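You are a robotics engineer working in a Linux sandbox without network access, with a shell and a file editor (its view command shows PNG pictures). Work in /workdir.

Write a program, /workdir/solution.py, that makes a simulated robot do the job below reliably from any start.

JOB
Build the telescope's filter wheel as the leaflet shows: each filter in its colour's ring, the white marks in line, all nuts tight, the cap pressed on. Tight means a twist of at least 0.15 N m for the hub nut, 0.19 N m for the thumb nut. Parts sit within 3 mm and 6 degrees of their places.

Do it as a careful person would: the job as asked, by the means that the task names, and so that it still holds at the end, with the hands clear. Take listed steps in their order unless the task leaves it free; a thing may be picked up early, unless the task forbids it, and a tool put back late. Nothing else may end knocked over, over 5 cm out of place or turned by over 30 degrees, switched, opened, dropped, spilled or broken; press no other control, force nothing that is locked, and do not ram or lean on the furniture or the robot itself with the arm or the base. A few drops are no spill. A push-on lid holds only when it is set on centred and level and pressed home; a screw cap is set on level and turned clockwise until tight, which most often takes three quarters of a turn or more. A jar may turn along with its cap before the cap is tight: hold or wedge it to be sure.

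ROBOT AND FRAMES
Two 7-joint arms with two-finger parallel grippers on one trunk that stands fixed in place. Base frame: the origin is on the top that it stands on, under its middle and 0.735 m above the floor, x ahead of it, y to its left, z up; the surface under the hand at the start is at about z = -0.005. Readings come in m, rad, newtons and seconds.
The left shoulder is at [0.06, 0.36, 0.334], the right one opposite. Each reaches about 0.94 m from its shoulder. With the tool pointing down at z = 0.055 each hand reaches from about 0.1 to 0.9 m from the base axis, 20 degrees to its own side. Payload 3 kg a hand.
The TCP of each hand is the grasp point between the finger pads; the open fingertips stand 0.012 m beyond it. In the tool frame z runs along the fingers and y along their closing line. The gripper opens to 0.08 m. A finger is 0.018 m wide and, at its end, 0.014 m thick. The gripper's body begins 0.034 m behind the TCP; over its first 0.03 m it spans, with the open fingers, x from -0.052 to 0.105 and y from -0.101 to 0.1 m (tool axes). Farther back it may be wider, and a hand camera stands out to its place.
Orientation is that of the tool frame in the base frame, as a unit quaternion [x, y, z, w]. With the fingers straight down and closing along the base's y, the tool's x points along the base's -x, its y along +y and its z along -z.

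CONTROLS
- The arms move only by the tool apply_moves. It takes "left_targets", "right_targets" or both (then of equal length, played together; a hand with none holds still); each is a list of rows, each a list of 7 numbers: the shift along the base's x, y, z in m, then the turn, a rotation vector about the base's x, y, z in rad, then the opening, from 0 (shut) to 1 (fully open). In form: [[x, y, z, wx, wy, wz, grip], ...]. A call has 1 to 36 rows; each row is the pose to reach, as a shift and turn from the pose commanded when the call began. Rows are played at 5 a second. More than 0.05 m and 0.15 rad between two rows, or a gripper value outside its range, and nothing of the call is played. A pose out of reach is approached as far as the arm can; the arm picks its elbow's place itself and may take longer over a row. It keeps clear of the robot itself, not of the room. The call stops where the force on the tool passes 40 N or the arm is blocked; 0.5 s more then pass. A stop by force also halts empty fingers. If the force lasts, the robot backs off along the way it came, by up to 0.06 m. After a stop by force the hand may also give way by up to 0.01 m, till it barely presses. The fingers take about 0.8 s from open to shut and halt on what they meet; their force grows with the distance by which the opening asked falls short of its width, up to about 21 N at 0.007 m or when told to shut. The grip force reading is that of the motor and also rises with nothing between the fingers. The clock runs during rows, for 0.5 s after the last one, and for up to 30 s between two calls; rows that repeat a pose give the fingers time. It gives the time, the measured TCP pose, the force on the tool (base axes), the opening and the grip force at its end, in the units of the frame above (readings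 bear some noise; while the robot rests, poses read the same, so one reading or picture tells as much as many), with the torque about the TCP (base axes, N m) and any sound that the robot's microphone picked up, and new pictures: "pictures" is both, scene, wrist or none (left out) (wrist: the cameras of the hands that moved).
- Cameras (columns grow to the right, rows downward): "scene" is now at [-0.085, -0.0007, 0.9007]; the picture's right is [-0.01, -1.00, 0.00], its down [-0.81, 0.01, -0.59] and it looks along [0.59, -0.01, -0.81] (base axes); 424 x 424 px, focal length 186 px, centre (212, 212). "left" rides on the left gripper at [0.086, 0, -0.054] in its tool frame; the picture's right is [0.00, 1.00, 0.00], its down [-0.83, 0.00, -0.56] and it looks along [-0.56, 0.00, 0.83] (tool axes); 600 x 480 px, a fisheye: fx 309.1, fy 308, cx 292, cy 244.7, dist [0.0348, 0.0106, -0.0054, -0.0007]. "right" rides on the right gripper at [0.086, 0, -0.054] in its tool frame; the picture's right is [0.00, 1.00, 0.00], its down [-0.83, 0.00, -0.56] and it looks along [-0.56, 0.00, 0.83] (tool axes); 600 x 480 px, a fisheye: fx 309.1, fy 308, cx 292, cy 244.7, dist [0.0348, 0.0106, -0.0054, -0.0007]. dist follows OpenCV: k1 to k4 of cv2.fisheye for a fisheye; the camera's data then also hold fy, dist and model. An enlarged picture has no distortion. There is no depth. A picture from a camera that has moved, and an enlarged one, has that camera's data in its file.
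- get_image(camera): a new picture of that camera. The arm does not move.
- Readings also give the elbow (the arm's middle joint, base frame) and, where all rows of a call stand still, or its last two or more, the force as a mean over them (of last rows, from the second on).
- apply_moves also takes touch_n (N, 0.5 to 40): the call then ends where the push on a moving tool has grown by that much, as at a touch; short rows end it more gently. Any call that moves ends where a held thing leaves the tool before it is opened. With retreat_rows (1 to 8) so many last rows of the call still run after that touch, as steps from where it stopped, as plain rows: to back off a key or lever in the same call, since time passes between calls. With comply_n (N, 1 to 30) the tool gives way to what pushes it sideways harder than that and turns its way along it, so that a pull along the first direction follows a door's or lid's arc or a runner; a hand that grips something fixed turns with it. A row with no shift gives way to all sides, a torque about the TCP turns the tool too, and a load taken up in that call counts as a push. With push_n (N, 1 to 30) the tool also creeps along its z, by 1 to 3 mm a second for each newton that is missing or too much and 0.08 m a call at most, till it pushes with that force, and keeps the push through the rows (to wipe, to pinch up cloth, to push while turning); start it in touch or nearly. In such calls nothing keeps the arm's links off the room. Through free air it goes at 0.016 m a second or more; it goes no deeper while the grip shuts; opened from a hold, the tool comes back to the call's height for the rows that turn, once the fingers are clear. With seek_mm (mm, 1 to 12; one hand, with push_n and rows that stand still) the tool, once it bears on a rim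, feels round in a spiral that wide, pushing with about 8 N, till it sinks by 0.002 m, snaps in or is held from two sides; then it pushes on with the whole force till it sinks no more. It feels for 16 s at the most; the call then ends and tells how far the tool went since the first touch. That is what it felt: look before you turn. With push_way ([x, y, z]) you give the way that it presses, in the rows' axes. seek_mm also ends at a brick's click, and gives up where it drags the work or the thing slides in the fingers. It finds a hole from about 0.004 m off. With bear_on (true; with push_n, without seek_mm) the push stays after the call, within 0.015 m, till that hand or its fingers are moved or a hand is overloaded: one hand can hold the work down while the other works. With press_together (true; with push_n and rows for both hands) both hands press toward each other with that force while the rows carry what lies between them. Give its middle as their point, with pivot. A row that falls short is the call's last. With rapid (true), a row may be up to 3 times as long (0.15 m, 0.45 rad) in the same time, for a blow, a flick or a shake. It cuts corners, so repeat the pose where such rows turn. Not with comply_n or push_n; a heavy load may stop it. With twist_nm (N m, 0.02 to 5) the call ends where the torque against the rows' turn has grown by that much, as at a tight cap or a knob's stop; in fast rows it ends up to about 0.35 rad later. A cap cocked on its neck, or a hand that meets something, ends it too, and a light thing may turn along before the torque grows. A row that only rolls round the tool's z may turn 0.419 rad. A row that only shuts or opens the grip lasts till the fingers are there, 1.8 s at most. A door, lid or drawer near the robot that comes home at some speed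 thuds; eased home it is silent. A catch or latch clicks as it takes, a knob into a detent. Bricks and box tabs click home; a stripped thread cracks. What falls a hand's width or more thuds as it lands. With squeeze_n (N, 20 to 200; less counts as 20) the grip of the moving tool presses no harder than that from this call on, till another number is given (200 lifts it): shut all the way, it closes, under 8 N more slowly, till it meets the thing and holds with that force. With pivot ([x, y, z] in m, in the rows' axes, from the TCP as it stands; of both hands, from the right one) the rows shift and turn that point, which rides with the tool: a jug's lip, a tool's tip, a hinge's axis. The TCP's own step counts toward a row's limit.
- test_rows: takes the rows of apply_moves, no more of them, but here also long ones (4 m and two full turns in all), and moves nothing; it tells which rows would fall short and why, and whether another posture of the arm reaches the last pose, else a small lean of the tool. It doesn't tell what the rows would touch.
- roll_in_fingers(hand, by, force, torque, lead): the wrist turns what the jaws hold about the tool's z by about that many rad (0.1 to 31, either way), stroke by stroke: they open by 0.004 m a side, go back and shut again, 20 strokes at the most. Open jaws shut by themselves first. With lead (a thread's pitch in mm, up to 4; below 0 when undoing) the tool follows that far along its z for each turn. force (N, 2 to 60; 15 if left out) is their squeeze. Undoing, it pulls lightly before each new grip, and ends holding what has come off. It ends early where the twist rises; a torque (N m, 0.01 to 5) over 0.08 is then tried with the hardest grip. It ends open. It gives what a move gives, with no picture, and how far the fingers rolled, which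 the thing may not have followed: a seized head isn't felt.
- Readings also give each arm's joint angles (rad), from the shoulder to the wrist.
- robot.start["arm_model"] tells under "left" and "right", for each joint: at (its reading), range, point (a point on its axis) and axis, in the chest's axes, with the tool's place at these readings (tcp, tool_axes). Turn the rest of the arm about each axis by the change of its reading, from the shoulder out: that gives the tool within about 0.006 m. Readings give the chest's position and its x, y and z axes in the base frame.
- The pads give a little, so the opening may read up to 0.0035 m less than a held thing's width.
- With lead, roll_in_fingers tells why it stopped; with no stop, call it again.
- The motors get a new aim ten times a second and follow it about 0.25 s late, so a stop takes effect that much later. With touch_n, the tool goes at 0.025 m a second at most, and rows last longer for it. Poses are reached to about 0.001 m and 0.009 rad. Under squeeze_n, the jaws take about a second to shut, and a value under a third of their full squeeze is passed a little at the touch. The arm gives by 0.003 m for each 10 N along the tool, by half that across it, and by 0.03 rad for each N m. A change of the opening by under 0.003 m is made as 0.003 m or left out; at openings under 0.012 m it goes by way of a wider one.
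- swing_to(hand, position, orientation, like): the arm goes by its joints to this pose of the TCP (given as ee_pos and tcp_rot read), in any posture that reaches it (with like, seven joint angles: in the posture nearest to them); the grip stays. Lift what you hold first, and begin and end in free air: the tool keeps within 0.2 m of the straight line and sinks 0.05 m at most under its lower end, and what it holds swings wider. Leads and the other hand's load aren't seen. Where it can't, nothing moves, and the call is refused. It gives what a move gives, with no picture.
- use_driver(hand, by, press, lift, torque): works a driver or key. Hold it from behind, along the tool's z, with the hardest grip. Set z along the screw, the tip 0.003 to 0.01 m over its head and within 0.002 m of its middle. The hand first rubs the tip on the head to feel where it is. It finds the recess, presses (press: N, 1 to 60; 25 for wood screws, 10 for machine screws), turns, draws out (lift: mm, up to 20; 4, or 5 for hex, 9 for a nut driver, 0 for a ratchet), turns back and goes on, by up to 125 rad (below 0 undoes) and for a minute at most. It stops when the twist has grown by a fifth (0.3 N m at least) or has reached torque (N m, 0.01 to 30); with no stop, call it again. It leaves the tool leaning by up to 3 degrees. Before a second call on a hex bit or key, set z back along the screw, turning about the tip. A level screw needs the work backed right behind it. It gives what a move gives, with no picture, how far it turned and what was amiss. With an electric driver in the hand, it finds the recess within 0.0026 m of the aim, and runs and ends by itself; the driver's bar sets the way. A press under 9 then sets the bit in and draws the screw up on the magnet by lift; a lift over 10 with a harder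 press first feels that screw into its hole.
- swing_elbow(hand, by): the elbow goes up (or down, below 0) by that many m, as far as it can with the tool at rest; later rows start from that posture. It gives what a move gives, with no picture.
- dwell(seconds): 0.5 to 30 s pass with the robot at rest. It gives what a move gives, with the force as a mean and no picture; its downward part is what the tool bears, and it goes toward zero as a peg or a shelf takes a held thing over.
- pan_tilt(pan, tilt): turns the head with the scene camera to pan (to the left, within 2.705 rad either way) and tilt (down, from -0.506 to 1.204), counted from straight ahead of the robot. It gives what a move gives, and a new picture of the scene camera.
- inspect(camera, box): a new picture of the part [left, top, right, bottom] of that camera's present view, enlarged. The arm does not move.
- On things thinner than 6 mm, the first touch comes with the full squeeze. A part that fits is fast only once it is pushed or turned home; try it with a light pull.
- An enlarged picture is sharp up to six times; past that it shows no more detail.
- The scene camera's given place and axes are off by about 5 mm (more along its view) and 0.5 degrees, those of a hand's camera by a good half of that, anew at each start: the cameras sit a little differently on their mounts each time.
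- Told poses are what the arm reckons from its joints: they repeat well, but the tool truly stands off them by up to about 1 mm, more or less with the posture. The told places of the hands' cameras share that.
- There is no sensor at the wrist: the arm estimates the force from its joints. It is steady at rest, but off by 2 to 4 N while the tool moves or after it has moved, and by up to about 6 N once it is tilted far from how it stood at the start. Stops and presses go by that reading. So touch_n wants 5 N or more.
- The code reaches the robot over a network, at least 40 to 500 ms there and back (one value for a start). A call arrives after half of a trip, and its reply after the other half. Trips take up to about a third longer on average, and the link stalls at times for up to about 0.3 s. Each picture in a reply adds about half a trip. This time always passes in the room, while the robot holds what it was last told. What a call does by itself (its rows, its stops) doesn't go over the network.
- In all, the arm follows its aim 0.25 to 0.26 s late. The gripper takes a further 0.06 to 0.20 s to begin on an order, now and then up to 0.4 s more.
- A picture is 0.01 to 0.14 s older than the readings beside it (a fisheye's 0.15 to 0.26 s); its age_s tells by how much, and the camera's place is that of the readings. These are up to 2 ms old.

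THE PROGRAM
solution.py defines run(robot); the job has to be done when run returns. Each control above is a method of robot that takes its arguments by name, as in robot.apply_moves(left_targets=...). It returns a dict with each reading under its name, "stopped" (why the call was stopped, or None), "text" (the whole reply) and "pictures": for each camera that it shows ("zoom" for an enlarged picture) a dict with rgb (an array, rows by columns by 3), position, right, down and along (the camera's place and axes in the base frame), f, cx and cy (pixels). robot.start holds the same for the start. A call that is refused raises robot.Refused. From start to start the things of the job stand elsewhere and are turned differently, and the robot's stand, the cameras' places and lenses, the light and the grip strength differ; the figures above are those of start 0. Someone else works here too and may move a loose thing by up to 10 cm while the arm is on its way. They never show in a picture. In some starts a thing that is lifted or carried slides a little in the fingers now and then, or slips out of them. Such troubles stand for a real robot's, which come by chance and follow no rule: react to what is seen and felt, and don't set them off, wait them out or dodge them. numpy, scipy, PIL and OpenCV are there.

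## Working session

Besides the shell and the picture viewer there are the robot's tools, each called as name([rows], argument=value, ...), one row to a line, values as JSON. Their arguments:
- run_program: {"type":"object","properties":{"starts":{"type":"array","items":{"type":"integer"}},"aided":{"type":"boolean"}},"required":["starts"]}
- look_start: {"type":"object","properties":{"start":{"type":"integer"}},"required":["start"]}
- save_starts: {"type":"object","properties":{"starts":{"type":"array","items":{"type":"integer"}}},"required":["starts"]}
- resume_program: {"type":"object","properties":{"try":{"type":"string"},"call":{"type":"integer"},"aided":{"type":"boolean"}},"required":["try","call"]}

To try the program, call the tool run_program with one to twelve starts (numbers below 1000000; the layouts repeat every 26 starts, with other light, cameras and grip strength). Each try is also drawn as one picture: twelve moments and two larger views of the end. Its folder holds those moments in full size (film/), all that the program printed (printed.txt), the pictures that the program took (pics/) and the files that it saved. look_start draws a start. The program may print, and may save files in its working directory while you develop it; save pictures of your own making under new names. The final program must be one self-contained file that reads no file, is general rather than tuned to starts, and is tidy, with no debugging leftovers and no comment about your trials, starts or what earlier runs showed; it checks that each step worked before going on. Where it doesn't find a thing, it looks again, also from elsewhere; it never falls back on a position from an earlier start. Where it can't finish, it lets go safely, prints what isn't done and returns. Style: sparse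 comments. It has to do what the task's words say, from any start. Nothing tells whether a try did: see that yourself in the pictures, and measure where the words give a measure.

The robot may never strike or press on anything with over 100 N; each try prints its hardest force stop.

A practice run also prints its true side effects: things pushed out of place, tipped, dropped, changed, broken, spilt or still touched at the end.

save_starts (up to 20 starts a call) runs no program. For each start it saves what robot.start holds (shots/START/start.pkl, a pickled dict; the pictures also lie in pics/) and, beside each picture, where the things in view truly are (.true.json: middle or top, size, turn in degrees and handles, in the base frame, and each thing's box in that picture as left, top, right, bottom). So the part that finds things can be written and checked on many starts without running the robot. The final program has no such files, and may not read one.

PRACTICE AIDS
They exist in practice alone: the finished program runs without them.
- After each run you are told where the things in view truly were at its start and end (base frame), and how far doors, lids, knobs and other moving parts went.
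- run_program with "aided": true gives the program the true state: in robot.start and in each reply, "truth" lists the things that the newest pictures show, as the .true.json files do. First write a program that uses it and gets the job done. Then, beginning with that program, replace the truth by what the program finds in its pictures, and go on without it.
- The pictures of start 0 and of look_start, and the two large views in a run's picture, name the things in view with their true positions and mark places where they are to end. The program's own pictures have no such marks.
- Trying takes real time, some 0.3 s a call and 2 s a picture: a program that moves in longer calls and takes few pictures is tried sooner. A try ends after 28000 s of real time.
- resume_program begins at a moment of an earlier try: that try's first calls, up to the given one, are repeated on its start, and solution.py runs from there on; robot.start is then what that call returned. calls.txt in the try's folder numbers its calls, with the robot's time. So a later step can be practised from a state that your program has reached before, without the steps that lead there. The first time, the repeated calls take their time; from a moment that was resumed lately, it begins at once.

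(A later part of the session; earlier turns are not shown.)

```bash
cd /workdir && wc -l src/*.py && cat src/10_head.py src/20_shapes.py
```

```text
   90 src/10_head.py
  122 src/20_shapes.py
  320 src/30_vision.py
  224 src/40_arm.py
  204 src/50_bench.py
  236 src/60_finder.py
  476 src/70_job.py
 1672 total
"""Builds the solar filter wheel: wheel, hub nut, six filters, cover, two thumb nuts, dust cap.

Parts are found by fitting their edges to pictures of the hand cameras, whose mounts are measured
first. Each part is looked at before it is gripped, in the fingers, and again in its seat.
Lengths are in metres; a pose is a 4 x 4 matrix, and a part's origin is the middle of its foot.
"""
import contextlib
import copy
import itertools

import cv2
import numpy as np
from scipy.spatial.transform import Rotation

TURN = 2 * np.pi
UP = np.array([0.0, 0.0, 1.0])


class Setback(Exception):
    """A step did not work out; it may be tried again after a new look."""


class DeadEnd(Exception):
    """The job can't be finished."""


# ---------------------------------------------------------------- poses

def frame(position=(0, 0, 0), turn=(0, 0, 0)):
    pose = np.eye(4)
    pose[:3, :3] = cv2.Rodrigues(np.array(turn, float))[0]
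    pose[:3, 3] = position
    return pose


def level(x, y, z, yaw=0.0):
    return frame((x, y, z), (0, 0, yaw))


def shifted(pose, shift):
    return frame(shift) @ pose


def spun(pose, yaws):
    return np.array([pose @ level(0, 0, 0, yaw) for yaw in yaws])


def inverse(pose):
    return np.linalg.inv(pose)


def carry(pose, points):
    return np.asarray(points) @ pose[:3, :3].T + pose[:3, 3]


def turn_between(start, end):
    return Rotation.from_matrix(end[:3, :3] @ start[:3, :3].T).as_rotvec()


def nudged(pose, shift, turn):
    """The pose shifted, and turned about its own origin, in the outer axes."""
    result = frame(turn=turn) @ pose
    result[:3, 3] = pose[:3, 3] + shift
    return result


def yaw_of(pose):
    return np.arctan2(pose[1, 0], pose[0, 0])


def lean_of(pose):
    return np.arccos(np.clip(pose[2, 2], -1, 1))


def wrap(angle):
    return (angle + np.pi) % TURN - np.pi


def norm(vectors):
    return np.linalg.norm(vectors, axis=-1)


def unit(vectors):
    return vectors / (norm(vectors)[..., None] + 1e-12)


def heading(angle):
    return np.array([np.cos(angle), np.sin(angle), 0.0])


# ---------------------------------------------------------------- shapes of the parts

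class Shape:
    """What a kind of part looks like, and where it is gripped.

    edges: samples (point, tangent). solids: upright cylinders (x, y, radius, foot, top) that hide
    what is behind them; hull adds those that only take up room. paint: (points, colour) pairs.
    folds: how often its outline repeats in a turn, 0 if it is round. width: that of its handle.
    tips: how far the fingertips stay over its foot. underside: edges that show only from below.
    """

    def __init__(self, edges, solids=(), hull=(), paint=(), folds=0, width=0.0, tips=0.0, underside=()):
        self.edges, self.all_edges = np.vstack(edges), np.vstack([*edges, *underside])
        self.solids, self.hull = list(solids), [*solids, *hull]
        self.paint, self.folds, self.width, self.tips = paint, folds, width, tips
        self.radius, self.height = norm(self.edges[:, :2]).max(), self.edges[:, 2].max()
        self.middle, self.overturned = self.height / 2 * UP, frame(self.height * UP, (np.pi, 0, 0))


def off_parts(points, things):
    """How far points are from (shape, pose) pairs; height counts fivefold, being better known."""
    room = np.ones(np.shape(points)[:-1])
    for shape, pose in things:
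        local = carry(inverse(pose), points)
        for x, y, radius, _, top in shape.hull:
            aside = np.hypot(local[..., 0] - x, local[..., 1] - y) - radius
            beyond = np.maximum(local[..., 2] - top, -0.005 - local[..., 2])
            room = np.minimum(room, np.maximum(aside, 5 * beyond))
    return room


def circle(radius, z, count, centre=(0, 0), arc=(0, TURN)):
    angle = arc[0] + (np.arange(count) + 0.5) / count * (arc[1] - arc[0])
    cos, sin, zero = np.cos(angle), np.sin(angle), np.zeros(count)
    return np.stack([centre[0] + radius * cos, centre[1] + radius * sin, zero + z, -sin, cos, zero], 1)


def line(start, end, count):
    start, end = np.array(start, float), np.array(end, float)
    points = np.linspace(start, end, count + 2)[1:-1]
    return np.hstack([points, np.tile(unit(end - start), (count, 1))])


def white_mark(half_width, base, tip, z):
    corners = [(-half_width, base, z), (half_width, base, z), (0, tip, z)]
    return [line(corners[i - 1], corners[i], 12) for i in range(3)]


def eared_outline(z):
    body, ear = 0.078, 0.011
    half = np.arccos((body - ear) / STUD_X)
    edges = []
    for side in (0, np.pi):
        stud = STUD_X * heading(side)
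        edges += [circle(body, z, 30, arc=(side + half, side + np.pi - half)),
                  circle(ear, z, 10, stud, (side - half, side + half))]
        edges += [line(body * heading(a) + z * UP, stud + ear * heading(a) + z * UP, 14)
                  for a in (side - half, side + half)]
    return edges


def ears(foot, top):
    return [(k * STUD_X, 0, 0.078 - 0.067 * abs(k), foot, top) for k in (-1, -0.85, -0.6, -0.3, 0.3, 0.6, 0.85, 1)]


def nut_shape(height, ridges=0):
    foot = height - 0.0086
    knurl = [line(point, point + 0.008 * UP, 3) for point in circle(0.0128, foot, ridges)[:, :3]]
    return Shape([circle(0.003, height, 30), circle(0.0128, height - 0.00055, 60), circle(0.0128, foot, 60), *knurl],
                 [(0, 0, 0.013, foot, height)], width=0.026, tips=height - 0.009,
                 underside=[circle(0.003, 0, 20), circle(0.0068, 0, 30)])


def on_sheet(across, up):
    return np.array([-0.5 * up, across, 0.007 + 0.866 * up])


STUD_X = 0.092
STUDS = [(STUD_X, 0), (-STUD_X, 0)]
TUBE = (0, 0.05)
INDEX_PIN = 0.026 * heading(-TURN / 6)
COLOURS = ("blue", "purple", "black", "red", "yellow", "green")
RINGS = [0.05 * heading(TURN * (k + 0.5) / 6) for k in range(6)]
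SPINDLE_TOP, STUD_TOP, HUB_TOP, PLATE_TOP, TUBE_TOP = 0.046, 0.0485, 0.021, 0.0145, 0.0326
WHEEL_SEAT, COVER_SEAT, CAP_SEAT = 0.014, 0.0202, 0.0208

HOUSING = Shape(
    [circle(0.0308, 0.01385, 80), circle(0.0739, 0.0198, 80), circle(0.078, 0.0198, 60),
     circle(0.01335, 0.011, 30, TUBE), circle(0.002, SPINDLE_TOP, 10),
     *(circle(0.002, STUD_TOP, 10, stud) for stud in STUDS),
     *(circle(0.007, 0.032, 14, stud) for stud in STUDS),
     *white_mark(0.0087, -0.0818, -0.0942, 0.0186), *eared_outline(0.011)],
    [(0, 0, 0.078, 0, 0.011), (0, 0, 0.004, 0, 0.033), (0, 0, 0.003, 0, SPINDLE_TOP),
     *((*stud, 0.007, 0, 0.032) for stud in STUDS), *((*stud, 0.003, 0, STUD_TOP) for stud in STUDS)],
    hull=[(0, 0, 0.078, 0, 0.02), *ears(0, 0.011), *((x, -0.089, 0.015, 0, 0.0186) for x in (-0.008, 0.008))],
    paint=[(circle(0.052, 0.011, 40), "black")], folds=2, width=0.008, tips=0.022)
WHEEL = Shape(
    [circle(0.0715, 0.006, 90), circle(0.0042, HUB_TOP, 20), circle(0.00367, 0.006, 20, INDEX_PIN),
     *(circle(0.0197, 0.006, 40, ring) for ring in RINGS)],
    [(0, 0, 0.0715, 0, 0.006), (0, 0, 0.013, 0, HUB_TOP)],
    paint=[(circle(0.0177, 0.006, 24, ring), colour) for ring, colour in zip(RINGS, COLOURS)],
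    folds=6, width=0.026, tips=0.008)
COVER = Shape(
    [*eared_outline(PLATE_TOP), *white_mark(0.0089, -0.0617, -0.0744, PLATE_TOP),
     *(circle(0.00333, PLATE_TOP, 16, stud) for stud in STUDS), circle(0.019, 0.0335, 30),
     circle(0.0155, TUBE_TOP, 36, TUBE), circle(0.01315, TUBE_TOP, 36, TUBE)],
    [(0, 0, 0.078, 0, PLATE_TOP), (0, 0, 0.019, 0, 0.0343), (*TUBE, 0.0158, 0, TUBE_TOP),
     *ears(PLATE_TOP - 0.003, PLATE_TOP)],
    paint=[(circle(0.058, PLATE_TOP, 40), "red")], folds=2, width=0.041, tips=0.017)
FILTER = Shape([circle(0.0118, 0.016, 50), circle(0.0159, 0.0155, 60), circle(0.0159, 0.0064, 60)],
               [(0, 0, 0.016, 0.0064, 0.016), (0, 0, 0.014, 0, 0.016)], width=0.032, tips=0.008,
               underside=[circle(0.0119, 0, 50), circle(0.0138, 0, 50)])
CAP = Shape([circle(0.0176, 0.014, 30), circle(0.01845, 0.0132, 70), circle(0.01845, 0.0005, 70)],
            [(0, 0, 0.01845, 0.0005, 0.014)], width=0.037, tips=0.002, underside=[circle(0.0162, 0, 60)])
HUB_NUT, THUMB_NUT = nut_shape(0.011), nut_shape(0.013)
KNURLED = {nut: nut_shape(nut.height, 30) for nut in (HUB_NUT, THUMB_NUT)}

SHEET_HALF, SHEET_LENGTH, STAND_DEPTH = 0.21, 0.297, 0.195
SHEET_CORNERS = [on_sheet(side * SHEET_HALF, top * SHEET_LENGTH) for side, top in ((-1, 0), (1, 0), (1, 1), (-1, 1))]
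LEAFLET = Shape([line(SHEET_CORNERS[k - 1], SHEET_CORNERS[k], 40) for k in range(4)])
```

```bash
cd /workdir && cat src/60_finder.py && cat dev/ed.py
```

```text
# ---------------------------------------------------------------- finding the parts

# The quality of a match that shows a part: where it is expected, upright anywhere, and lying anyhow.
CONFIRMED, SEEN, SURE = 0.44, 0.52, 0.62


def middle_of(shape, pose):
    return carry(pose, 0.01 * UP), 1.15 * shape.radius + 0.018


class Finder:
    def __init__(self, bench):
        self.bench, self.leaflet_shots = bench, {}

    def view_pose(self, arm, point, yaw, tilt, distance):
        return hand_pose(point, yaw, tilt) @ frame(distance * np.array([0.45, 0, -0.893]) - arm.lens_in_tool[:3, 3])

    def screened(self, shot, part):
        """The shot with what may hide a part, which is not what that is seated on."""
        shot = copy.copy(shot)
        under = [other for other in self.bench.joined(part)
                 if other is part.base or other.pose[2, 3] < part.pose[2, 3] - 0.003]
        shot.screens = shot.screens + [(other.shape, other.pose) for other in self.bench.standing(but=part)
                                       if other not in under]
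        return shot

    def survey(self):
        for arm in self.bench.arms:
            arm.opening = 0.0
            arm.rise(0.33 - arm.aim[2, 3])
        for arm in self.bench.arms:
            self.look_at_leaflet(arm)
        if self.bench.leaflet is None:
            raise Setback("the leaflet's stand is not to be found")

    def look_at_leaflet(self, arm):
        """Finds the stand, which is in the arms' way; it also gives the camera's white and a first table height."""
        for x, y in ((0.57, 0.15), (0.52, 0.02), (0.57, 0.32)):
            self.bench.travel(arm, hand_pose((x, y * arm.outward, 0.34), 0, 0.85))
            shot = arm.shoot()
            pose, share = find_leaflet(shot, arm.table)
            if share > 0.7:
                paper = carry(pose, [on_sheet(across, up) for across in (-0.19, -0.075, 0.055, 0.192)
                                     for up in (0.06, 0.105, 0.145, 0.24)])
                arm.white = np.median(shot.colours(paper[None, shot.sees(paper)])[0], 0)
                arm.table = np.clip(pose[2, 3], TABLE_GUESS - 0.01, TABLE_GUESS + 0.01)
                self.bench.leaflet, self.leaflet_shots[arm] = pose, shot
                return

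    def calibration_views(self, arm, part):
        point = part.pose[:3, 3]
        views = [self.view_pose(arm, point, arm.bearing(point) - arm.outward * yaw, tilt, 0.19) for yaw, tilt in
                 ((-1.5, 0), (-1.5, 0.6), (0, 0.6), (0, -0.2), (1.5, 0), (1.5, 0.6), (3, 0.6), (3, -0.1))]
        return [view for view, cost in zip(views, self.bench.strain_now(arm, views)) if np.isfinite(cost)]

    def calibrate(self, arm):
        """Measures how the camera sits on the hand, and the table's height, on a part seen from all sides."""
        part = max((part for part in self.bench.parts if part.shape.folds),
                   key=lambda part: len(self.calibration_views(arm, part)) - arm.stretch(part.pose[:3, 3]))
        shots, places = [], []
        for view in self.calibration_views(arm, part):
            self.bench.travel(arm, view)
            shots.append(arm.shoot(*middle_of(part.shape, part.pose)))
            pose, quality = max((match(shots[-1], part.shape, shifted(part.pose, height * UP), 0.025)
                                 for height in np.linspace(-0.012, 0.012, 5)), key=lambda result: result[1])
            if quality < 0.45:
                self.lose(part)
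            places.append(pose[:3, 3])
        slopes = np.vstack([np.hstack([np.eye(3), -shot.pose[:3, :3]]) for shot in shots])
        rough = np.linalg.lstsq(slopes, np.concatenate(places), rcond=None)[0]
        for shot in shots:
            shot.mount = arm.mount @ frame(rough[3:])
        pose, share = fit(shots, part.shape, level(*rough[:3], yaw_of(pose)), LEVEL, 0.003, calibrate=True)
        if share < 0.65 or len(shots) < 4:
            self.lose(part)
        arm.mount, arm.table, part.pose = shots[0].mount, pose[2, 3], pose
        for other in self.bench.standing():
            other.pose[2, 3] = arm.table
        if arm in self.leaflet_shots:
            self.leaflet_shots[arm].mount = arm.mount
            self.bench.leaflet = fit([self.leaflet_shots[arm]], LEAFLET, self.bench.leaflet, LEVEL, 0.015)[0]

    def lose(self, part):
        self.bench.forget(part)
        raise Setback(f"the {part.name} is not where it was")

    def viewpoints(self, parts):
        for part in parts:
            if not part.known and part.pose[:3, 3].any():
                arm = self.bench.nearest_arm(part.pose[:3, 3])
                point = np.r_[part.pose[:2, 3], arm.table]
                for tilt in (0.45, 0.1):
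                    yield arm, self.view_pose(arm, point, arm.bearing(point), tilt, 0.33)
        for stations in ([(0.57, 0.15, 0.33, 0.6), (0.7, 0.17, 0.27, 0.2)],
                         [(0.68, 0.38, 0.28, 0.25), (0.45, 0.38, 0.33, 0.55)],
                         [(0.55, 0.0, 0.33, 0.7), (0.72, 0.02, 0.25, 0.0), (0.78, 0.25, 0.22, 0.0)]):
            for arm in sorted(self.bench.arms, key=lambda arm: abs(arm.aim[1, 3])):
                for x, y, z, tilt in stations:
                    yield arm, hand_pose((x, y * arm.outward, z), 0, tilt)

    def landing_places(self, part):
        """Where a fallen part is looked for: near its last place, and the second time all over the table."""
        steps = [0.19 * (a * heading(0) + b * heading(TURN / 6)) for a in range(-8, 9) for b in range(-8, 9)]
        places = [part.pose[:3, 3] + step for step in sorted(steps, key=norm) if part.missed or norm(step) < 0.2]
        return [place for place in places if 0.17 < place[0] < 1.0 and abs(place[1]) < 0.68]

    def search(self, parts):
        """Looks from one place after another till all these parts are found."""
        for part in parts:
            if part.fell:
                any(self.examine(part, place) for place in self.landing_places(part))
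        for arm, view in self.viewpoints(parts):
            if not all(part.known for part in parts) and np.isfinite(self.bench.strain_now(arm, [view])[0]):
                arm.opening = 0.0
                self.bench.travel(arm, view)
                shot = arm.shoot()
                self.review(arm, shot)
                self.discover_large(arm, shot)
                self.discover_small(arm, shot, [part for part in parts if not part.shape.folds and not part.seated])
        for part in parts:
            if part.fell and part.known:
                self.examine(part, part.pose[:3, 3])

    def views_round(self, arm, point):
        """Up to three views of a point, as far apart as the arm has room for."""
        views = np.array([self.view_pose(arm, point, yaw, tilt, 0.25) for yaw in YAWS[::2] for tilt in (0, 0.45, 0.85)])
        eyes = (views @ arm.lens_in_tool)[:, :3, 3]
        usable = self.bench.off_leaflet(np.linspace(point, eyes, 20)).min(0) > 0.002
        apart = np.where(usable & np.isfinite(self.bench.strain_now(arm, views)), 1 + norm((eyes - point)[:, :2]), 0)
        chosen = []
        while len(chosen) < 3 and apart.max() > 0.04:
            chosen.append(views[apart.argmax()])
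            apart = np.minimum(apart, norm(eyes - eyes[apart.argmax()]))
        return sorted(chosen, key=arm.wrist_yaw)

    def guesses(self, part, place, span):
        """The poses in which a fallen part may lie within span of a place, with their quality; the best first."""
        bench, shape = self.bench, part.shape
        arm, shots = bench.nearest_arm(place), []
        for view in self.views_round(arm, place):
            with contextlib.suppress(Setback):
                arm.opening = 0.0
                bench.travel(arm, view)
                shots.append(arm.shoot(place, span + shape.radius))
                shots[-1].screens = bench.things(but=part)
        if len(shots) < 2:
            return
        for pose, quality in match_fallen(shots, shape, part.colour, np.r_[place[:2], arm.table], span):
            agreement = np.mean([paint_share(shot, shape, pose) if shape.folds
                                 else colour_of(shot, shape, pose) == part.colour for shot in shots])
            if agreement > 0.6:
                yield pose, quality

    def examine(self, part, place):
        """Looks round a place for a fallen part, then closely at what is like it; tells whether it is there."""
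        shape = part.shape
        for pose, quality in itertools.islice(distinct(shape, self.guesses(part, place * (1, 1, 0), 0.115), 0.02), 3):
            if quality > 0.4 and not shape.folds:
                pose, quality = next(self.guesses(part, carry(pose, shape.middle), 0.018), (pose, 0.0))
            if quality > SURE:
                self.bench.note(part, pose)
                part.fell = False
                return True
        return False

    def candidates(self, shot, shape, height, step, turns=(0.0,)):
        """Likely places of a shape in a wide picture that no known thing accounts for."""
        along = shot.pose[:3, 2]
        centre = shot.eye + along * (height - shot.eye[2]) / along[2]
        for pose, score in itertools.islice(sweep([shot], shape, spun(frame(centre), turns), 0.3, step), 40):
            ray = np.linspace(pose[:3, 3], shot.eye, 60)
            if (score > 0.3 and shot.sees(carry(pose, shape.edges[:, :3])).mean() > 0.7
                    and self.bench.off_leaflet(ray).min() > 0.002
                    and off_parts(ray[0], self.bench.things()) > shape.radius / 2):
                yield pose, score

    def discover_large(self, arm, shot):
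        for part in self.bench.parts:
            shape = part.shape
            if shape.folds and not part.known and (part is self.bench.top or not part.seated):
                turns = np.arange(0, TURN / shape.folds, 0.087)
                height = arm.table + part.seated * part.seat[2, 3]
                for rough, _ in itertools.islice(self.candidates(shot, shape, height, 0.003, turns), 2):
                    close = arm.shoot(*middle_of(shape, rough))
                    ways = [match(close, shape, way) for way in alike_poses(shape, rough)]
                    pose, quality = max(ways, key=lambda way: way[1] + paint_share(close, shape, way[0]))
                    if quality > SEEN and paint_share(close, shape, pose) > 0.6:
                        self.bench.note(part, level(*pose[:2, 3], height, yaw_of(pose)))
                        break

    def discover_small(self, arm, shot, parts):
        shapes = {THUMB_NUT if part.is_nut else part.shape for part in parts if not part.known}
        places = [place for shape in shapes for place in self.candidates(shot, shape, arm.table, 0.0015)]
        tried = []
        for rough, _ in sorted(places, key=lambda place: -place[1]):
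            missing = [part for part in parts if not part.known]
            if missing and all(norm(rough[:3, 3] - place) > 0.02 for place in tried):
                tried.append(rough[:3, 3])
                close = arm.shoot(*middle_of(CAP, rough))
                pose, quality, shape = max(((*match(close, shape, rough), shape) for shape in (FILTER, CAP, THUMB_NUT)),
                                           key=lambda guess: guess[1])
                colour = colour_of(close, shape, pose)
                for part in missing:
                    if quality > SEEN and part.colour == colour and shape is (THUMB_NUT if part.is_nut else part.shape):
                        self.bench.note(part, pose)
                        break

    def review(self, arm, shot):
        """Forgets the loose parts that should show in a wide picture and are gone."""
        for part in self.bench.standing():
            ray = np.linspace(carry(part.pose, 0.008 * UP), shot.eye, 100)
            if (not part.seated and part.stands_on(arm.table) and unit(ray[-1] - ray[0])[2] > 0.55
                    and shot.sees(carry(part.pose, part.shape.edges[:, :3])).mean() > 0.9
                    and min(self.bench.off_leaflet(ray).min(),
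                            off_parts(ray, self.bench.things(but=part)).min()) > 0.015
                    and match(shot, part.shape, part.pose)[1] < SEEN
                    and match(arm.shoot(*middle_of(part.shape, part.pose)), part.shape, part.pose)[1] < 0.48):
                self.bench.forget(part)

    def measure(self, arm, part):
        """Looks closely at a part from where the hand is and notes its pose."""
        shot = arm.shoot(*middle_of(part.shape, part.pose))
        view = self.screened(shot, part)
        if part.seated:
            pose, quality = match(view, part.shape, part.pose)
        elif part.stands_on(arm.table):
            pose, quality = match(view, part.shape, level(*part.pose[:2, 3], arm.table, yaw_of(part.pose)))
        else:
            pose, quality = fit([view], part.shape, part.pose, NEARBY, 0.003)
            part.fell = quality < SEEN
        if quality < (CONFIRMED if norm((pose - part.pose)[:2, 3]) < 0.005 and not part.fell else SEEN):
            self.lose(part)
        self.bench.note(part, pose)
        return shot


def sub(f,a,b,n=1):
    f='/workdir/'+f; s=open(f).read(); assert s.count(a)>=1,(f,a); open(f,'w').write(s.replace(a,b) if n==0 else s.replace(a,b,n))
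def between(f,a,b,new):
    f='/workdir/'+f; s=open(f).read(); i=s.index(a); j=s.index(b,i+1); open(f,'w').write(s[:i]+new+s[j:])
H,S,V,A,B,F,J=['src/'+n+'.py' for n in('10_head','20_shapes','30_vision','40_arm','50_bench','60_finder','70_job')]
```

```bash
cd /workdir && cat src/70_job.py
```

```text
# ---------------------------------------------------------------- the job

TIGHT_NM, THREAD_RAD, NUT_OPENING = 0.32, 6 * TURN, 0.033
SEAT_PLAY, ON_EDGE = 0.0018, 0.8


class Job:
    def __init__(self, robot):
        self.robot = robot
        self.bench = Bench(robot)
        self.finder = Finder(self.bench)

    # -- taking and leaving

    def approach(self, arm, part, grip):
        """Goes over a part and makes sure that it and its neighbours are still there."""
        before = part.pose
        self.bench.travel(arm, shifted(before @ grip, part.hover * UP))
        arm.open_to(part.shape.width + GRIP_PLAY)
        shot = self.finder.measure(arm, part)
        known = len(self.bench.standing())
        self.finder.review(arm, shot if part.shape.folds else arm.shoot())
        if norm(part.pose[:2, 3] - before[:2, 3]) > 0.005 or len(self.bench.standing()) < known:
            raise Setback("something has been moved")

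    def take(self, arm, part, grip):
        self.approach(arm, part, grip)
        tool = part.pose @ grip
        way_in = unit(UP - tool[2, 1] * tool[:3, 1])
        arm.move(shifted(tool, 0.03 * way_in), 0.015)
        if arm.move(tool, 0.005, touch_n=9) and arm.tool[2, 3] > tool[2, 3] + 0.003:
            raise Setback("the fingers met something")
        arm.open_to(0)
        arm.held, arm.hold, arm.heard = part, inverse(arm.tool) @ part.pose, ""
        arm.hold[1, 3] = 0
        arm.rise(0.012, 0.006)
        self.check_hold(arm)

    def return_to(self, part):
        """Grips a part that is already in its seat; gives the arm."""
        plan = self.bench.plan_carry(part, part.pose, part.pose, UPRIGHT if part.is_nut and not part.done else FETCHING)
        if not plan:
            raise Setback(f"the {part.name} is out of reach")
        arm, grip = plan
        self.bench.travel(arm, shifted(part.pose @ grip, 0.07 * UP))
        arm.open_to(part.shape.width + GRIP_PLAY)
        self.finder.measure(arm, self.bench.top)
        arm.move(shifted(part.pose @ grip, (0 if part.done else part.proud) * UP), 0.005, touch_n=9)
        arm.open_to(0)
        return arm

    def check_grip(self, arm):
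        part = arm.held
        if arm.gap < part.shape.width / 2:
            part.pose, arm.held = arm.tool @ arm.hold, None
            self.bench.forget(part, fell=True)
            raise Setback(f"the {part.name} is not in the fingers")

    def check_hold(self, arm):
        """Measures how the held part sits in the fingers; tells whether it has slid."""
        self.check_grip(arm)
        shape = arm.held.shape
        shot = arm.shoot(*middle_of(shape, arm.tool @ arm.hold))
        shot.screens = self.bench.things()
        expected = arm.tool @ arm.hold
        pose, share = fit([shot], shape, expected, LOOSE if shape.folds else NEARBY, 0.002)
        if share < 0.8:
            x, y, z = arm.tool[:3, :3].T
            slides = [(k * shift, k * turn) for k in (-2, -1, 1, 2)
                      for shift, turn in ((0.003 * x, 0 * x), (0.003 * z, 0 * x), (0 * x, 0.1 * y), (0 * x, 0.07 * UP))]
            pose, share = max([(pose, share + 0.05)] + [fit([shot], shape, nudged(expected, *slide), LOOSE, 0.005)
                                                        for slide in slides], key=lambda result: result[1])
        arm.held.fell = share < 0.55
        if arm.held.fell:
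            raise Setback(f"the {arm.held.name} sits badly in the fingers")
        arm.hold = inverse(arm.tool) @ pose
        return norm(pose[:3, 3] - expected[:3, 3]) > 0.001 or norm(turn_between(expected, pose)) > 0.03

    def best_placing(self, arm, goal):
        """The goal, turned if the held part is round so that the arm brings it there most easily."""
        goals = spun(goal, [0] if arm.held.shape.folds else YAWS)
        tools = goals @ inverse(arm.hold)
        costs = 0.3 * np.abs([arm.wrist_yaw(tool) - arm.wrist_yaw(arm.aim) for tool in tools])
        for lift in (0.002, arm.table + CARRY_HEIGHT - goal[2, 3]):
            costs += self.bench.strain(arm, shifted(tools, lift * UP), arm.gap + RELEASE_PLAY, self.bench.things())
        return goals[costs.argmin()] if np.isfinite(costs).any() else None

    def let_go(self, arm, rise=0.06):
        if arm.opening == 0:
            arm.open_to(arm.gap + RELEASE_PLAY + 0.001)
        arm.held = None
        arm.move(shifted(arm.tool, rise * UP), 0.012)

    def set_down(self, arm, spots):
        part = arm.held
        lie = part.shape.overturned if arm.hold[2, 2] > 0 else np.eye(4)
        lift = max(0.001 - carry(lie @ inverse(arm.hold), hand_points(arm.gap)[0])[:, 2].min(), 0) * UP
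        placings = (self.best_placing(arm, shifted(spot @ lie, lift)) for spot in spots)
        spot = next((shifted(pose, -lift) for pose in placings if pose is not None), None)
        if spot is None:
            raise Setback(f"there is no room to set the {part.name} down")
        self.bench.travel(arm, shifted(spot, CARRY_HEIGHT * UP) @ inverse(arm.hold))
        arm.move(shifted(spot, 0.012 * UP) @ inverse(arm.hold), 0.005, touch_n=9)
        with contextlib.suppress(Setback):
            self.check_hold(arm)
        if arm.held is None:
            raise Setback(f"the {part.name} has slipped out")
        arm.feel_down(spot @ inverse(arm.hold))
        part.pose = spot
        self.let_go(arm)

    def hand_over(self, giver):
        """Passes an overturned part to the other hand, which takes it from the right side; gives that arm."""
        bench, part = self.bench, giver.held
        taker = next(arm for arm in bench.arms if arm is not giver)
        closing = inverse(giver.hold)[:3, 1]
        grips = [grip_on(part.shape, np.arctan2(closing[1], closing[0]) + side, 0) for side in (0, np.pi)]
        meetings = [(pose @ inverse(giver.hold), pose @ grip) for x in (0.56, 0.64, 0.72) for grip in grips
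                    for pose in spun(frame((x, 0, 0.19), (giver.outward * TURN / 4, 0, 0)), YAWS)]
        offers, takes = np.swapaxes([pair for pair in meetings if min(tool[2, 0] for tool in pair) > 0.5], 0, 1)
        costs = bench.strain_now(giver, offers) + bench.strain_now(taker, takes)
        if np.isinf(costs).all():
            raise Setback(f"there is no room to turn the {part.name} over")
        offer, take = offers[costs.argmin()], takes[costs.argmin()]
        bench.travel(giver, offer)
        self.check_grip(giver)
        taker.opening = part.shape.width + GRIP_PLAY
        bench.go(taker, take @ frame(-0.12 * UP))
        taker.move(take @ frame(-0.03 * UP), 0.015)
        taker.move(take, 0.004, touch_n=9)
        taker.open_to(0)
        if taker.gap > part.shape.width / 2:
            giver.open_to(part.shape.width + GRIP_PLAY)
            giver.held, taker.held, taker.hold = None, part, inverse(take) @ offer @ giver.hold
        for arm in (giver, taker):
            arm.move(arm.aim @ frame(-0.13 * UP), 0.012)
        holder = giver if giver.held else taker
        self.check_grip(holder)
        return holder

    def topple(self, part):
        """Pushes a part that stands on edge by its upper rim, so that it falls flat."""
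        bench, axis = self.bench, part.pose[:3, 2]
        way = np.arctan2(axis[1], axis[0]) + np.pi * (axis[2] > -0.35)
        rim = max(carry(part.pose, part.shape.all_edges[:, :3]), key=lambda point: point[2])
        path = [rim + ahead * heading(way) + (FINGERTIP - 0.005) * UP for ahead in np.linspace(-0.032, 0.012, 5)]
        pushes = [(arm, [hand_pose(point, way + yaw) for point in path]) for arm in bench.arms for yaw in YAWS[::6]]
        costs = [bench.strain(arm, tools, 0, bench.things(but=part)).sum() for arm, tools in pushes]
        if np.isinf(costs).all():
            raise Setback(f"there is no room to tip the {part.name} over")
        arm, tools = pushes[np.argmin(costs)]
        arm.opening = 0.0
        bench.travel(arm, shifted(tools[0], 0.02 * UP))
        arm.move(tools[0], 0.005, touch_n=9)
        arm.move(tools[-1], 0.003, touch_n=9)
        self.let_go(arm)

    def lies_badly(self, part):
        lean = lean_of(part.pose)
        return lean > ON_EDGE or lean > ON_EDGE / 2 and not self.bench.plan_carry(part, part.pose, part.pose, FETCHING)

    def stand_up(self, part):
        """Puts a part that lies on its side or its head back on its foot."""
        for _ in range(3):
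            plan = lean_of(part.pose) > 2.2 and self.bench.plan_carry(part, part.pose, part.pose, OVERTURNED)
            if plan:
                self.take(plan[0], part, plan[1])
                arm = self.hand_over(plan[0])
                self.set_down(arm, self.bench.free_spots(part, arm.tool, arm.table))
            else:
                self.bench.forget(part, fell=True)
                self.topple(part)
            self.finder.search([part])
            if not part.known:
                break
            if not self.lies_badly(part):
                return
        raise Setback(f"the {part.name} does not stand yet")

    def bring_within_reach(self, part, kinds):
        """The arm and grip that take the part to its seat; it is first moved on the table if need be."""
        bench = self.bench
        for _ in range(8):
            goal = shifted(part.goal, part.proud * UP)
            plan = bench.plan_carry(part, part.pose, goal, kinds)
            if plan:
                return plan
            fitters = [arm for arm in bench.arms if bench.plan_carry(part, goal, goal, kinds, [arm])]
            fetch = bench.plan_carry(part, part.pose, part.pose, FETCHING)
            if not (fetch and fitters):
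                bench.margin = max(bench.margin - 0.004, -LEAFLET_MARGIN)
                continue
            arm, grip = fetch
            spots = [spot for spot in bench.free_spots(part, part.pose, arm.table)
                     if 0.4 < arm.stretch(spot[:3, 3]) < 0.78 and bench.off_leaflet(spot[:3, 3]) > 0.09
                     and min(other.stretch(spot[:3, 3]) for other in fitters) < 0.76]
            self.take(arm, part, grip)
            self.set_down(arm, (spot for spot in spots if bench.plan_carry(part, spot, goal, kinds)))
        raise Setback(f"the {part.name} is out of reach")

    def pick_out_hub_nut(self, part):
        """The nuts differ only in height, which is felt with the fingertips."""
        while not part.felt:
            others = [nut for nut in self.bench.standing(but=part) if nut.is_nut and not nut.felt]
            nearest = min([part, *others], key=lambda nut: self.bench.stretch(nut.pose[:3, 3]))
            part.pose, nearest.pose = nearest.pose, part.pose
            arm, grip = self.bring_within_reach(part, UPRIGHT)
            self.approach(arm, part, grip)
            on_table = shifted(part.pose @ grip, -part.shape.tips * UP)
            touches = []
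            for opening, height in ((part.shape.width + GRIP_PLAY, 0.0), (0.0, 0.011)):
                arm.open_to(opening)
                arm.move(shifted(on_table, 0.018 * UP), 0.012)
                arm.move(shifted(on_table, (height - 0.004) * UP), 0.0012, touch_n=8)
                touches.append(arm.tool[2, 3])
                arm.move(shifted(on_table, 0.022 * UP), 0.01)
            height = touches[1] - touches[0]
            if not 0.0095 < height < 0.0145:
                raise Setback("the nut's height could not be felt")
            if height < 0.012:
                part.felt = True
            elif others:
                part.pose, others[0].pose, others[0].felt = others[0].pose, part.pose, True
            else:
                for nut in self.bench.parts:
                    nut.felt = False
                raise Setback("no nut is as low as the hub nut")

    # -- fitting

    def look_at_stack(self, arm, hover):
        """Measures what is built up, from near a pose where the held part hides little of it."""
        top = self.bench.top
        views = [hover]
        if arm.held.shape.folds:
            views += [shifted(hover, aside * heading(yaw) + 0.03 * UP) for aside in (0.1, 0.15) for yaw in YAWS[::2]]
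        showing = [self.finder.screened(arm.camera(view), top).sees(carry(top.pose, top.shape.edges[:, :3])).mean()
                   for view in views]
        self.bench.travel(arm, views[np.argmax(showing * np.isfinite(self.bench.strain_now(arm, views)))])
        self.check_grip(arm)
        self.finder.measure(arm, top)

    def insert(self, arm, part):
        goal = self.best_placing(arm, shifted(part.goal, part.proud * UP))
        if goal is None:
            raise Setback(f"the {part.name} can't be fitted as it is held")
        rest = inverse(part.goal) @ goal

        def tool_at(height):
            return shifted(part.goal @ rest, height * UP) @ inverse(arm.hold)

        high, low = arm.table + CARRY_HEIGHT - goal[2, 3], part.entry - part.proud + 0.005
        self.look_at_stack(arm, tool_at(high))
        self.check_hold(arm)
        arm.play(arm.glide(arm.tool, tool_at(high), 0.02) + arm.glide(tool_at(high), tool_at(low), 0.012))
        for attempt in range(3):
            if attempt:
                arm.move(tool_at(low), 0.004)
            if self.check_hold(arm):
                arm.move(tool_at(low), 0.003)
                self.check_hold(arm)
            off_axis = norm(arm.hold[:2, 3]) > 0.002 or lean_of(arm.hold) < np.pi - 0.05
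            strain = self.bench.strain(arm, [tool_at(0.003)], arm.gap + RELEASE_PLAY, self.bench.things())
            if part.is_nut and off_axis or np.isinf(strain[0]):
                raise Setback(f"the {part.name} has slid in the fingers")
            arm.move(tool_at(low - 0.003), 0.001)
            height = arm.feel_down(tool_at(0))
            if height > SEAT_PLAY:
                arm.wiggle(tool_at(height))
                height = arm.feel_down(tool_at(0))
            if height < SEAT_PLAY:
                break
        for options in ({"seek_mm": 3}, {}):
            self.check_grip(arm)
            if arm.tool[2, 3] > tool_at(SEAT_PLAY)[2, 3]:
                arm.press(11, **options)
        if arm.tool[2, 3] > tool_at(SEAT_PLAY)[2, 3]:
            raise Setback(f"the {part.name} does not go into its seat")
        part.pose, part.seated, part.turned, arm.held = part.goal, True, 0.0, None

    def draw_near(self, part):
        """Slides what is built up toward the arms, as little as brings the part's seat within easy reach."""
        bench = self.bench
        handle = [other for other in bench.parts if other.done and not other.seat[:2, 3].any()][-1]
        arm = self.return_to(handle)
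        loose = [(other.shape, other.pose) for other in bench.standing() if not other.seated]
        outline = carry(bench.housing.pose, HOUSING.edges[:, :3] * (1, 1, 0))

        def change(move):
            return nudged(handle.pose, move[:3], move[3] * UP) @ inverse(handle.pose)

        def cost(move):
            excess = bench.stretch((change(move) @ part.goal)[:3, 3]) - part.reach + 0.015
            return 5 * max(excess, 0) + norm(move * (1, 1, 1, 0.1))

        def room(points):
            return min(off_parts(points, loose).min(), bench.off_leaflet(points).min() - 0.05, 0.01)

        def clear(move):
            changes = np.array([change(share * move) for share in np.linspace(0.2, 1, 5)])
            return (room([carry(step, outline) for step in changes]) >= room(outline)
                    and arm.postures(changes @ arm.tool)[0].all())

        turns = np.linspace(-1.2, 1.2, 21) if handle is bench.cover else [0.0]
        moves = [np.r_[length * heading(yaw), turn]
                 for length in np.arange(0, 0.13, 0.01) for yaw in YAWS for turn in turns]
        best = change(next(filter(clear, sorted(moves, key=cost)), np.zeros(4)))
        arm.move(best @ arm.tool, 0.004)
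        bench.note(handle, best @ handle.pose)
        self.let_go(arm, 0.08)
        self.finder.measure(arm, bench.top)

    def stroke_round(self, arm, part, axis):
        """The longest run of yaws, clockwise, through which the hand can turn round a nut."""
        yaws = arm.middle_yaw(axis) + 0.14 * np.arange(18, -19, -1)
        yaws = yaws[np.isfinite(self.bench.strain(arm, [hand_pose(axis, yaw) for yaw in yaws],
                                                  NUT_OPENING, self.bench.things(but=part)))]
        stroke = max(np.split(yaws, np.flatnonzero(np.diff(yaws) < -0.2) + 1), key=len)
        if len(stroke) < 4:
            raise Setback(f"there is no room to turn the {part.name}")
        return stroke

    def screw_down(self, arm, part):
        """Turns a nut on stroke by stroke, bearing down so that the housing can't turn along."""
        start = np.r_[arm.tool[:2, 3], (part.goal @ grip_on(part.shape, 0, 0))[2, 3] + part.proud]
        stroke = self.stroke_round(arm, part, start - part.proud * UP)
        arm.open_to(NUT_OPENING)
        if not stroke[-1] - 0.14 < arm.wrist_yaw(arm.tool) < stroke[0] + 0.14:
            self.bench.travel(arm, hand_pose(start, np.median(stroke)))
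        stroke = stroke[max(0, len(stroke) - 20) // 2:][:20]
        firm = 0.0
        while firm < 4:
            if part.turned > THREAD_RAD + 4 * TURN:
                part.turned = THREAD_RAD
                raise Setback(f"the {part.name} does not get tight")
            place = start - part.proud * min(part.turned / THREAD_RAD, 1) * UP
            arm.move(hand_pose(place, stroke[0]))
            arm.open_to(0)
            before = arm.wrist_yaw(arm.tool)
            stopped = arm.play([hand_pose(place, yaw) for yaw in stroke[1:]], push_n=10, twist_nm=TIGHT_NM)
            part.turned += before - arm.wrist_yaw(arm.tool)
            # Short of the thread's end, a stop is most often only noise in the torque reading.
            firm += stopped * (1 if part.turned > THREAD_RAD else 0.35)
            arm.open_to(NUT_OPENING)

    def press_home(self, arm):
        for force in (28, 30):
            arm.press(force, rows=14)
            if "snap" in arm.heard:
                return
        raise Setback("the dust cap does not snap on")

    def sits(self, arm, part):
        shot = arm.shoot(*middle_of(part.shape, part.goal))
        pose, quality = match(self.finder.screened(shot, part), part.shape, part.goal)
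        if quality < SEEN or not part.at_goal(pose) or abs(self.bench.housing.pose[2, 3] - arm.table) > 0.0025:
            return False
        part.pose = pose
        return True

    def view_stack(self):
        """Goes over what is built up, to see it from another side than before; gives the arm."""
        point = carry(self.bench.top.pose, 0.11 * UP)
        arm = self.bench.nearest_arm(point)
        views = [hand_pose(point, arm.wrist_yaw(arm.aim) + yaw, tilt) for tilt in (0, 0.3) for yaw in YAWS[2:-2]]
        costs = self.bench.strain_now(arm, views) + [3 * (view[2, 0] > 0) + 3 * max(view[:3, 1] @ arm.aim[:3, 1], 0.4)
                                                     for view in views]
        self.bench.travel(arm, views[costs.argmin()])
        return arm

    def check_seats(self, arm, parts):
        """Looks, if need be from several sides, whether parts sit where they belong."""
        for look in range(3):
            if look:
                arm = self.view_stack()
            self.finder.measure(arm, parts[0] if parts[0].shape is COVER else parts[0].base)
            parts = [part for part in parts if not self.sits(arm, part)]
            if not parts:
                return
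        parts[0].seated = parts[0].done = False
        self.bench.forget(parts[0], fell=True)
        raise Setback(f"the {parts[0].name} is not in its seat")

    def fit_part(self, part):
        if self.lies_badly(part):
            self.stand_up(part)
        part.seated |= part.at_goal(part.pose)
        if self.bench.stretch(part.goal[:3, 3]) > part.reach and (part.seated or part.stands_on(self.bench.table)):
            self.draw_near(part)
        if part.seated:
            arm = self.return_to(part)
        else:
            if part.shape is HUB_NUT:
                self.pick_out_hub_nut(part)
            arm, grip = self.bring_within_reach(part, UPRIGHT if part.is_nut else FITTING)
            if part.shape is COVER and part.stands_on(arm.table):
                self.check_seats(self.view_stack(), self.bench.joined(part.base)[1:])
            self.take(arm, part, grip)
            self.insert(arm, part)
        if part.is_nut:
            self.screw_down(arm, part)
        elif part.shape is CAP:
            self.press_home(arm)
        self.let_go(arm, 0.1 if part.shape.folds else 0.07)
        self.check_seats(arm, [part])
        part.done = True
        self.bench.relax()

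    # -- the whole

    def clear_hands(self):
        for arm in self.bench.arms:
            if arm.held:
                with contextlib.suppress(Setback):
                    self.check_grip(arm)
            if arm.held:
                self.finder.search([self.bench.top])
                self.set_down(arm, self.bench.free_spots(arm.held, arm.tool @ arm.hold, arm.table))
            elif arm.aim[2, 3] < arm.table + CARRY_HEIGHT:
                self.let_go(arm)

    def locate(self, needed, wanted=()):
        """Finds the needed parts; those that are only wanted are looked for just once."""
        sought = needed + [part for part in wanted if not part.missed and part not in needed]
        self.finder.search(sought)
        for part in sought:
            part.missed += not part.known
        for part in needed:
            if part.missed:
                raise (DeadEnd if part.missed > 1 else Setback)(f"the {part.name} is not to be found")

    def prepare(self, arm):
        self.locate([part for part in self.bench.parts if part.shape.folds])
        self.finder.calibrate(arm)

    def fit_up_to(self, last):
        """Fits a part, and first any earlier one that has left its seat."""
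        parts = self.bench.parts
        for part in parts[:parts.index(last) + 1]:
            if not part.done:
                self.locate([part.base, part], parts)
                self.fit_part(part)

    def persist(self, step, *arguments):
        for _ in range(10):
            try:
                self.clear_hands()
                return step(*arguments)
            except (Setback, self.robot.Refused) as setback:
                print(f"Trying again: {setback}.")
        raise DeadEnd("a step failed too often")

    def build(self):
        self.persist(self.finder.survey)
        for arm in self.bench.arms:
            self.persist(self.prepare, arm)
        for part in self.bench.parts:
            self.persist(self.fit_up_to, part)

    def finish(self):
        with contextlib.suppress(Setback):
            self.clear_hands()
        for arm in self.bench.arms:
            with contextlib.suppress(Setback):
                self.bench.park(arm)


def run(robot):
    job = Job(robot)
    try:
        job.build()
    except (DeadEnd, robot.Refused) as reason:
        print(f"Giving up: {reason}.")
    job.finish()
    left_over = [part.name for part in job.bench.parts if not part.done]
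    print(f"Not done: {', '.join(left_over)}." if left_over else "The filter wheel is built.")
```

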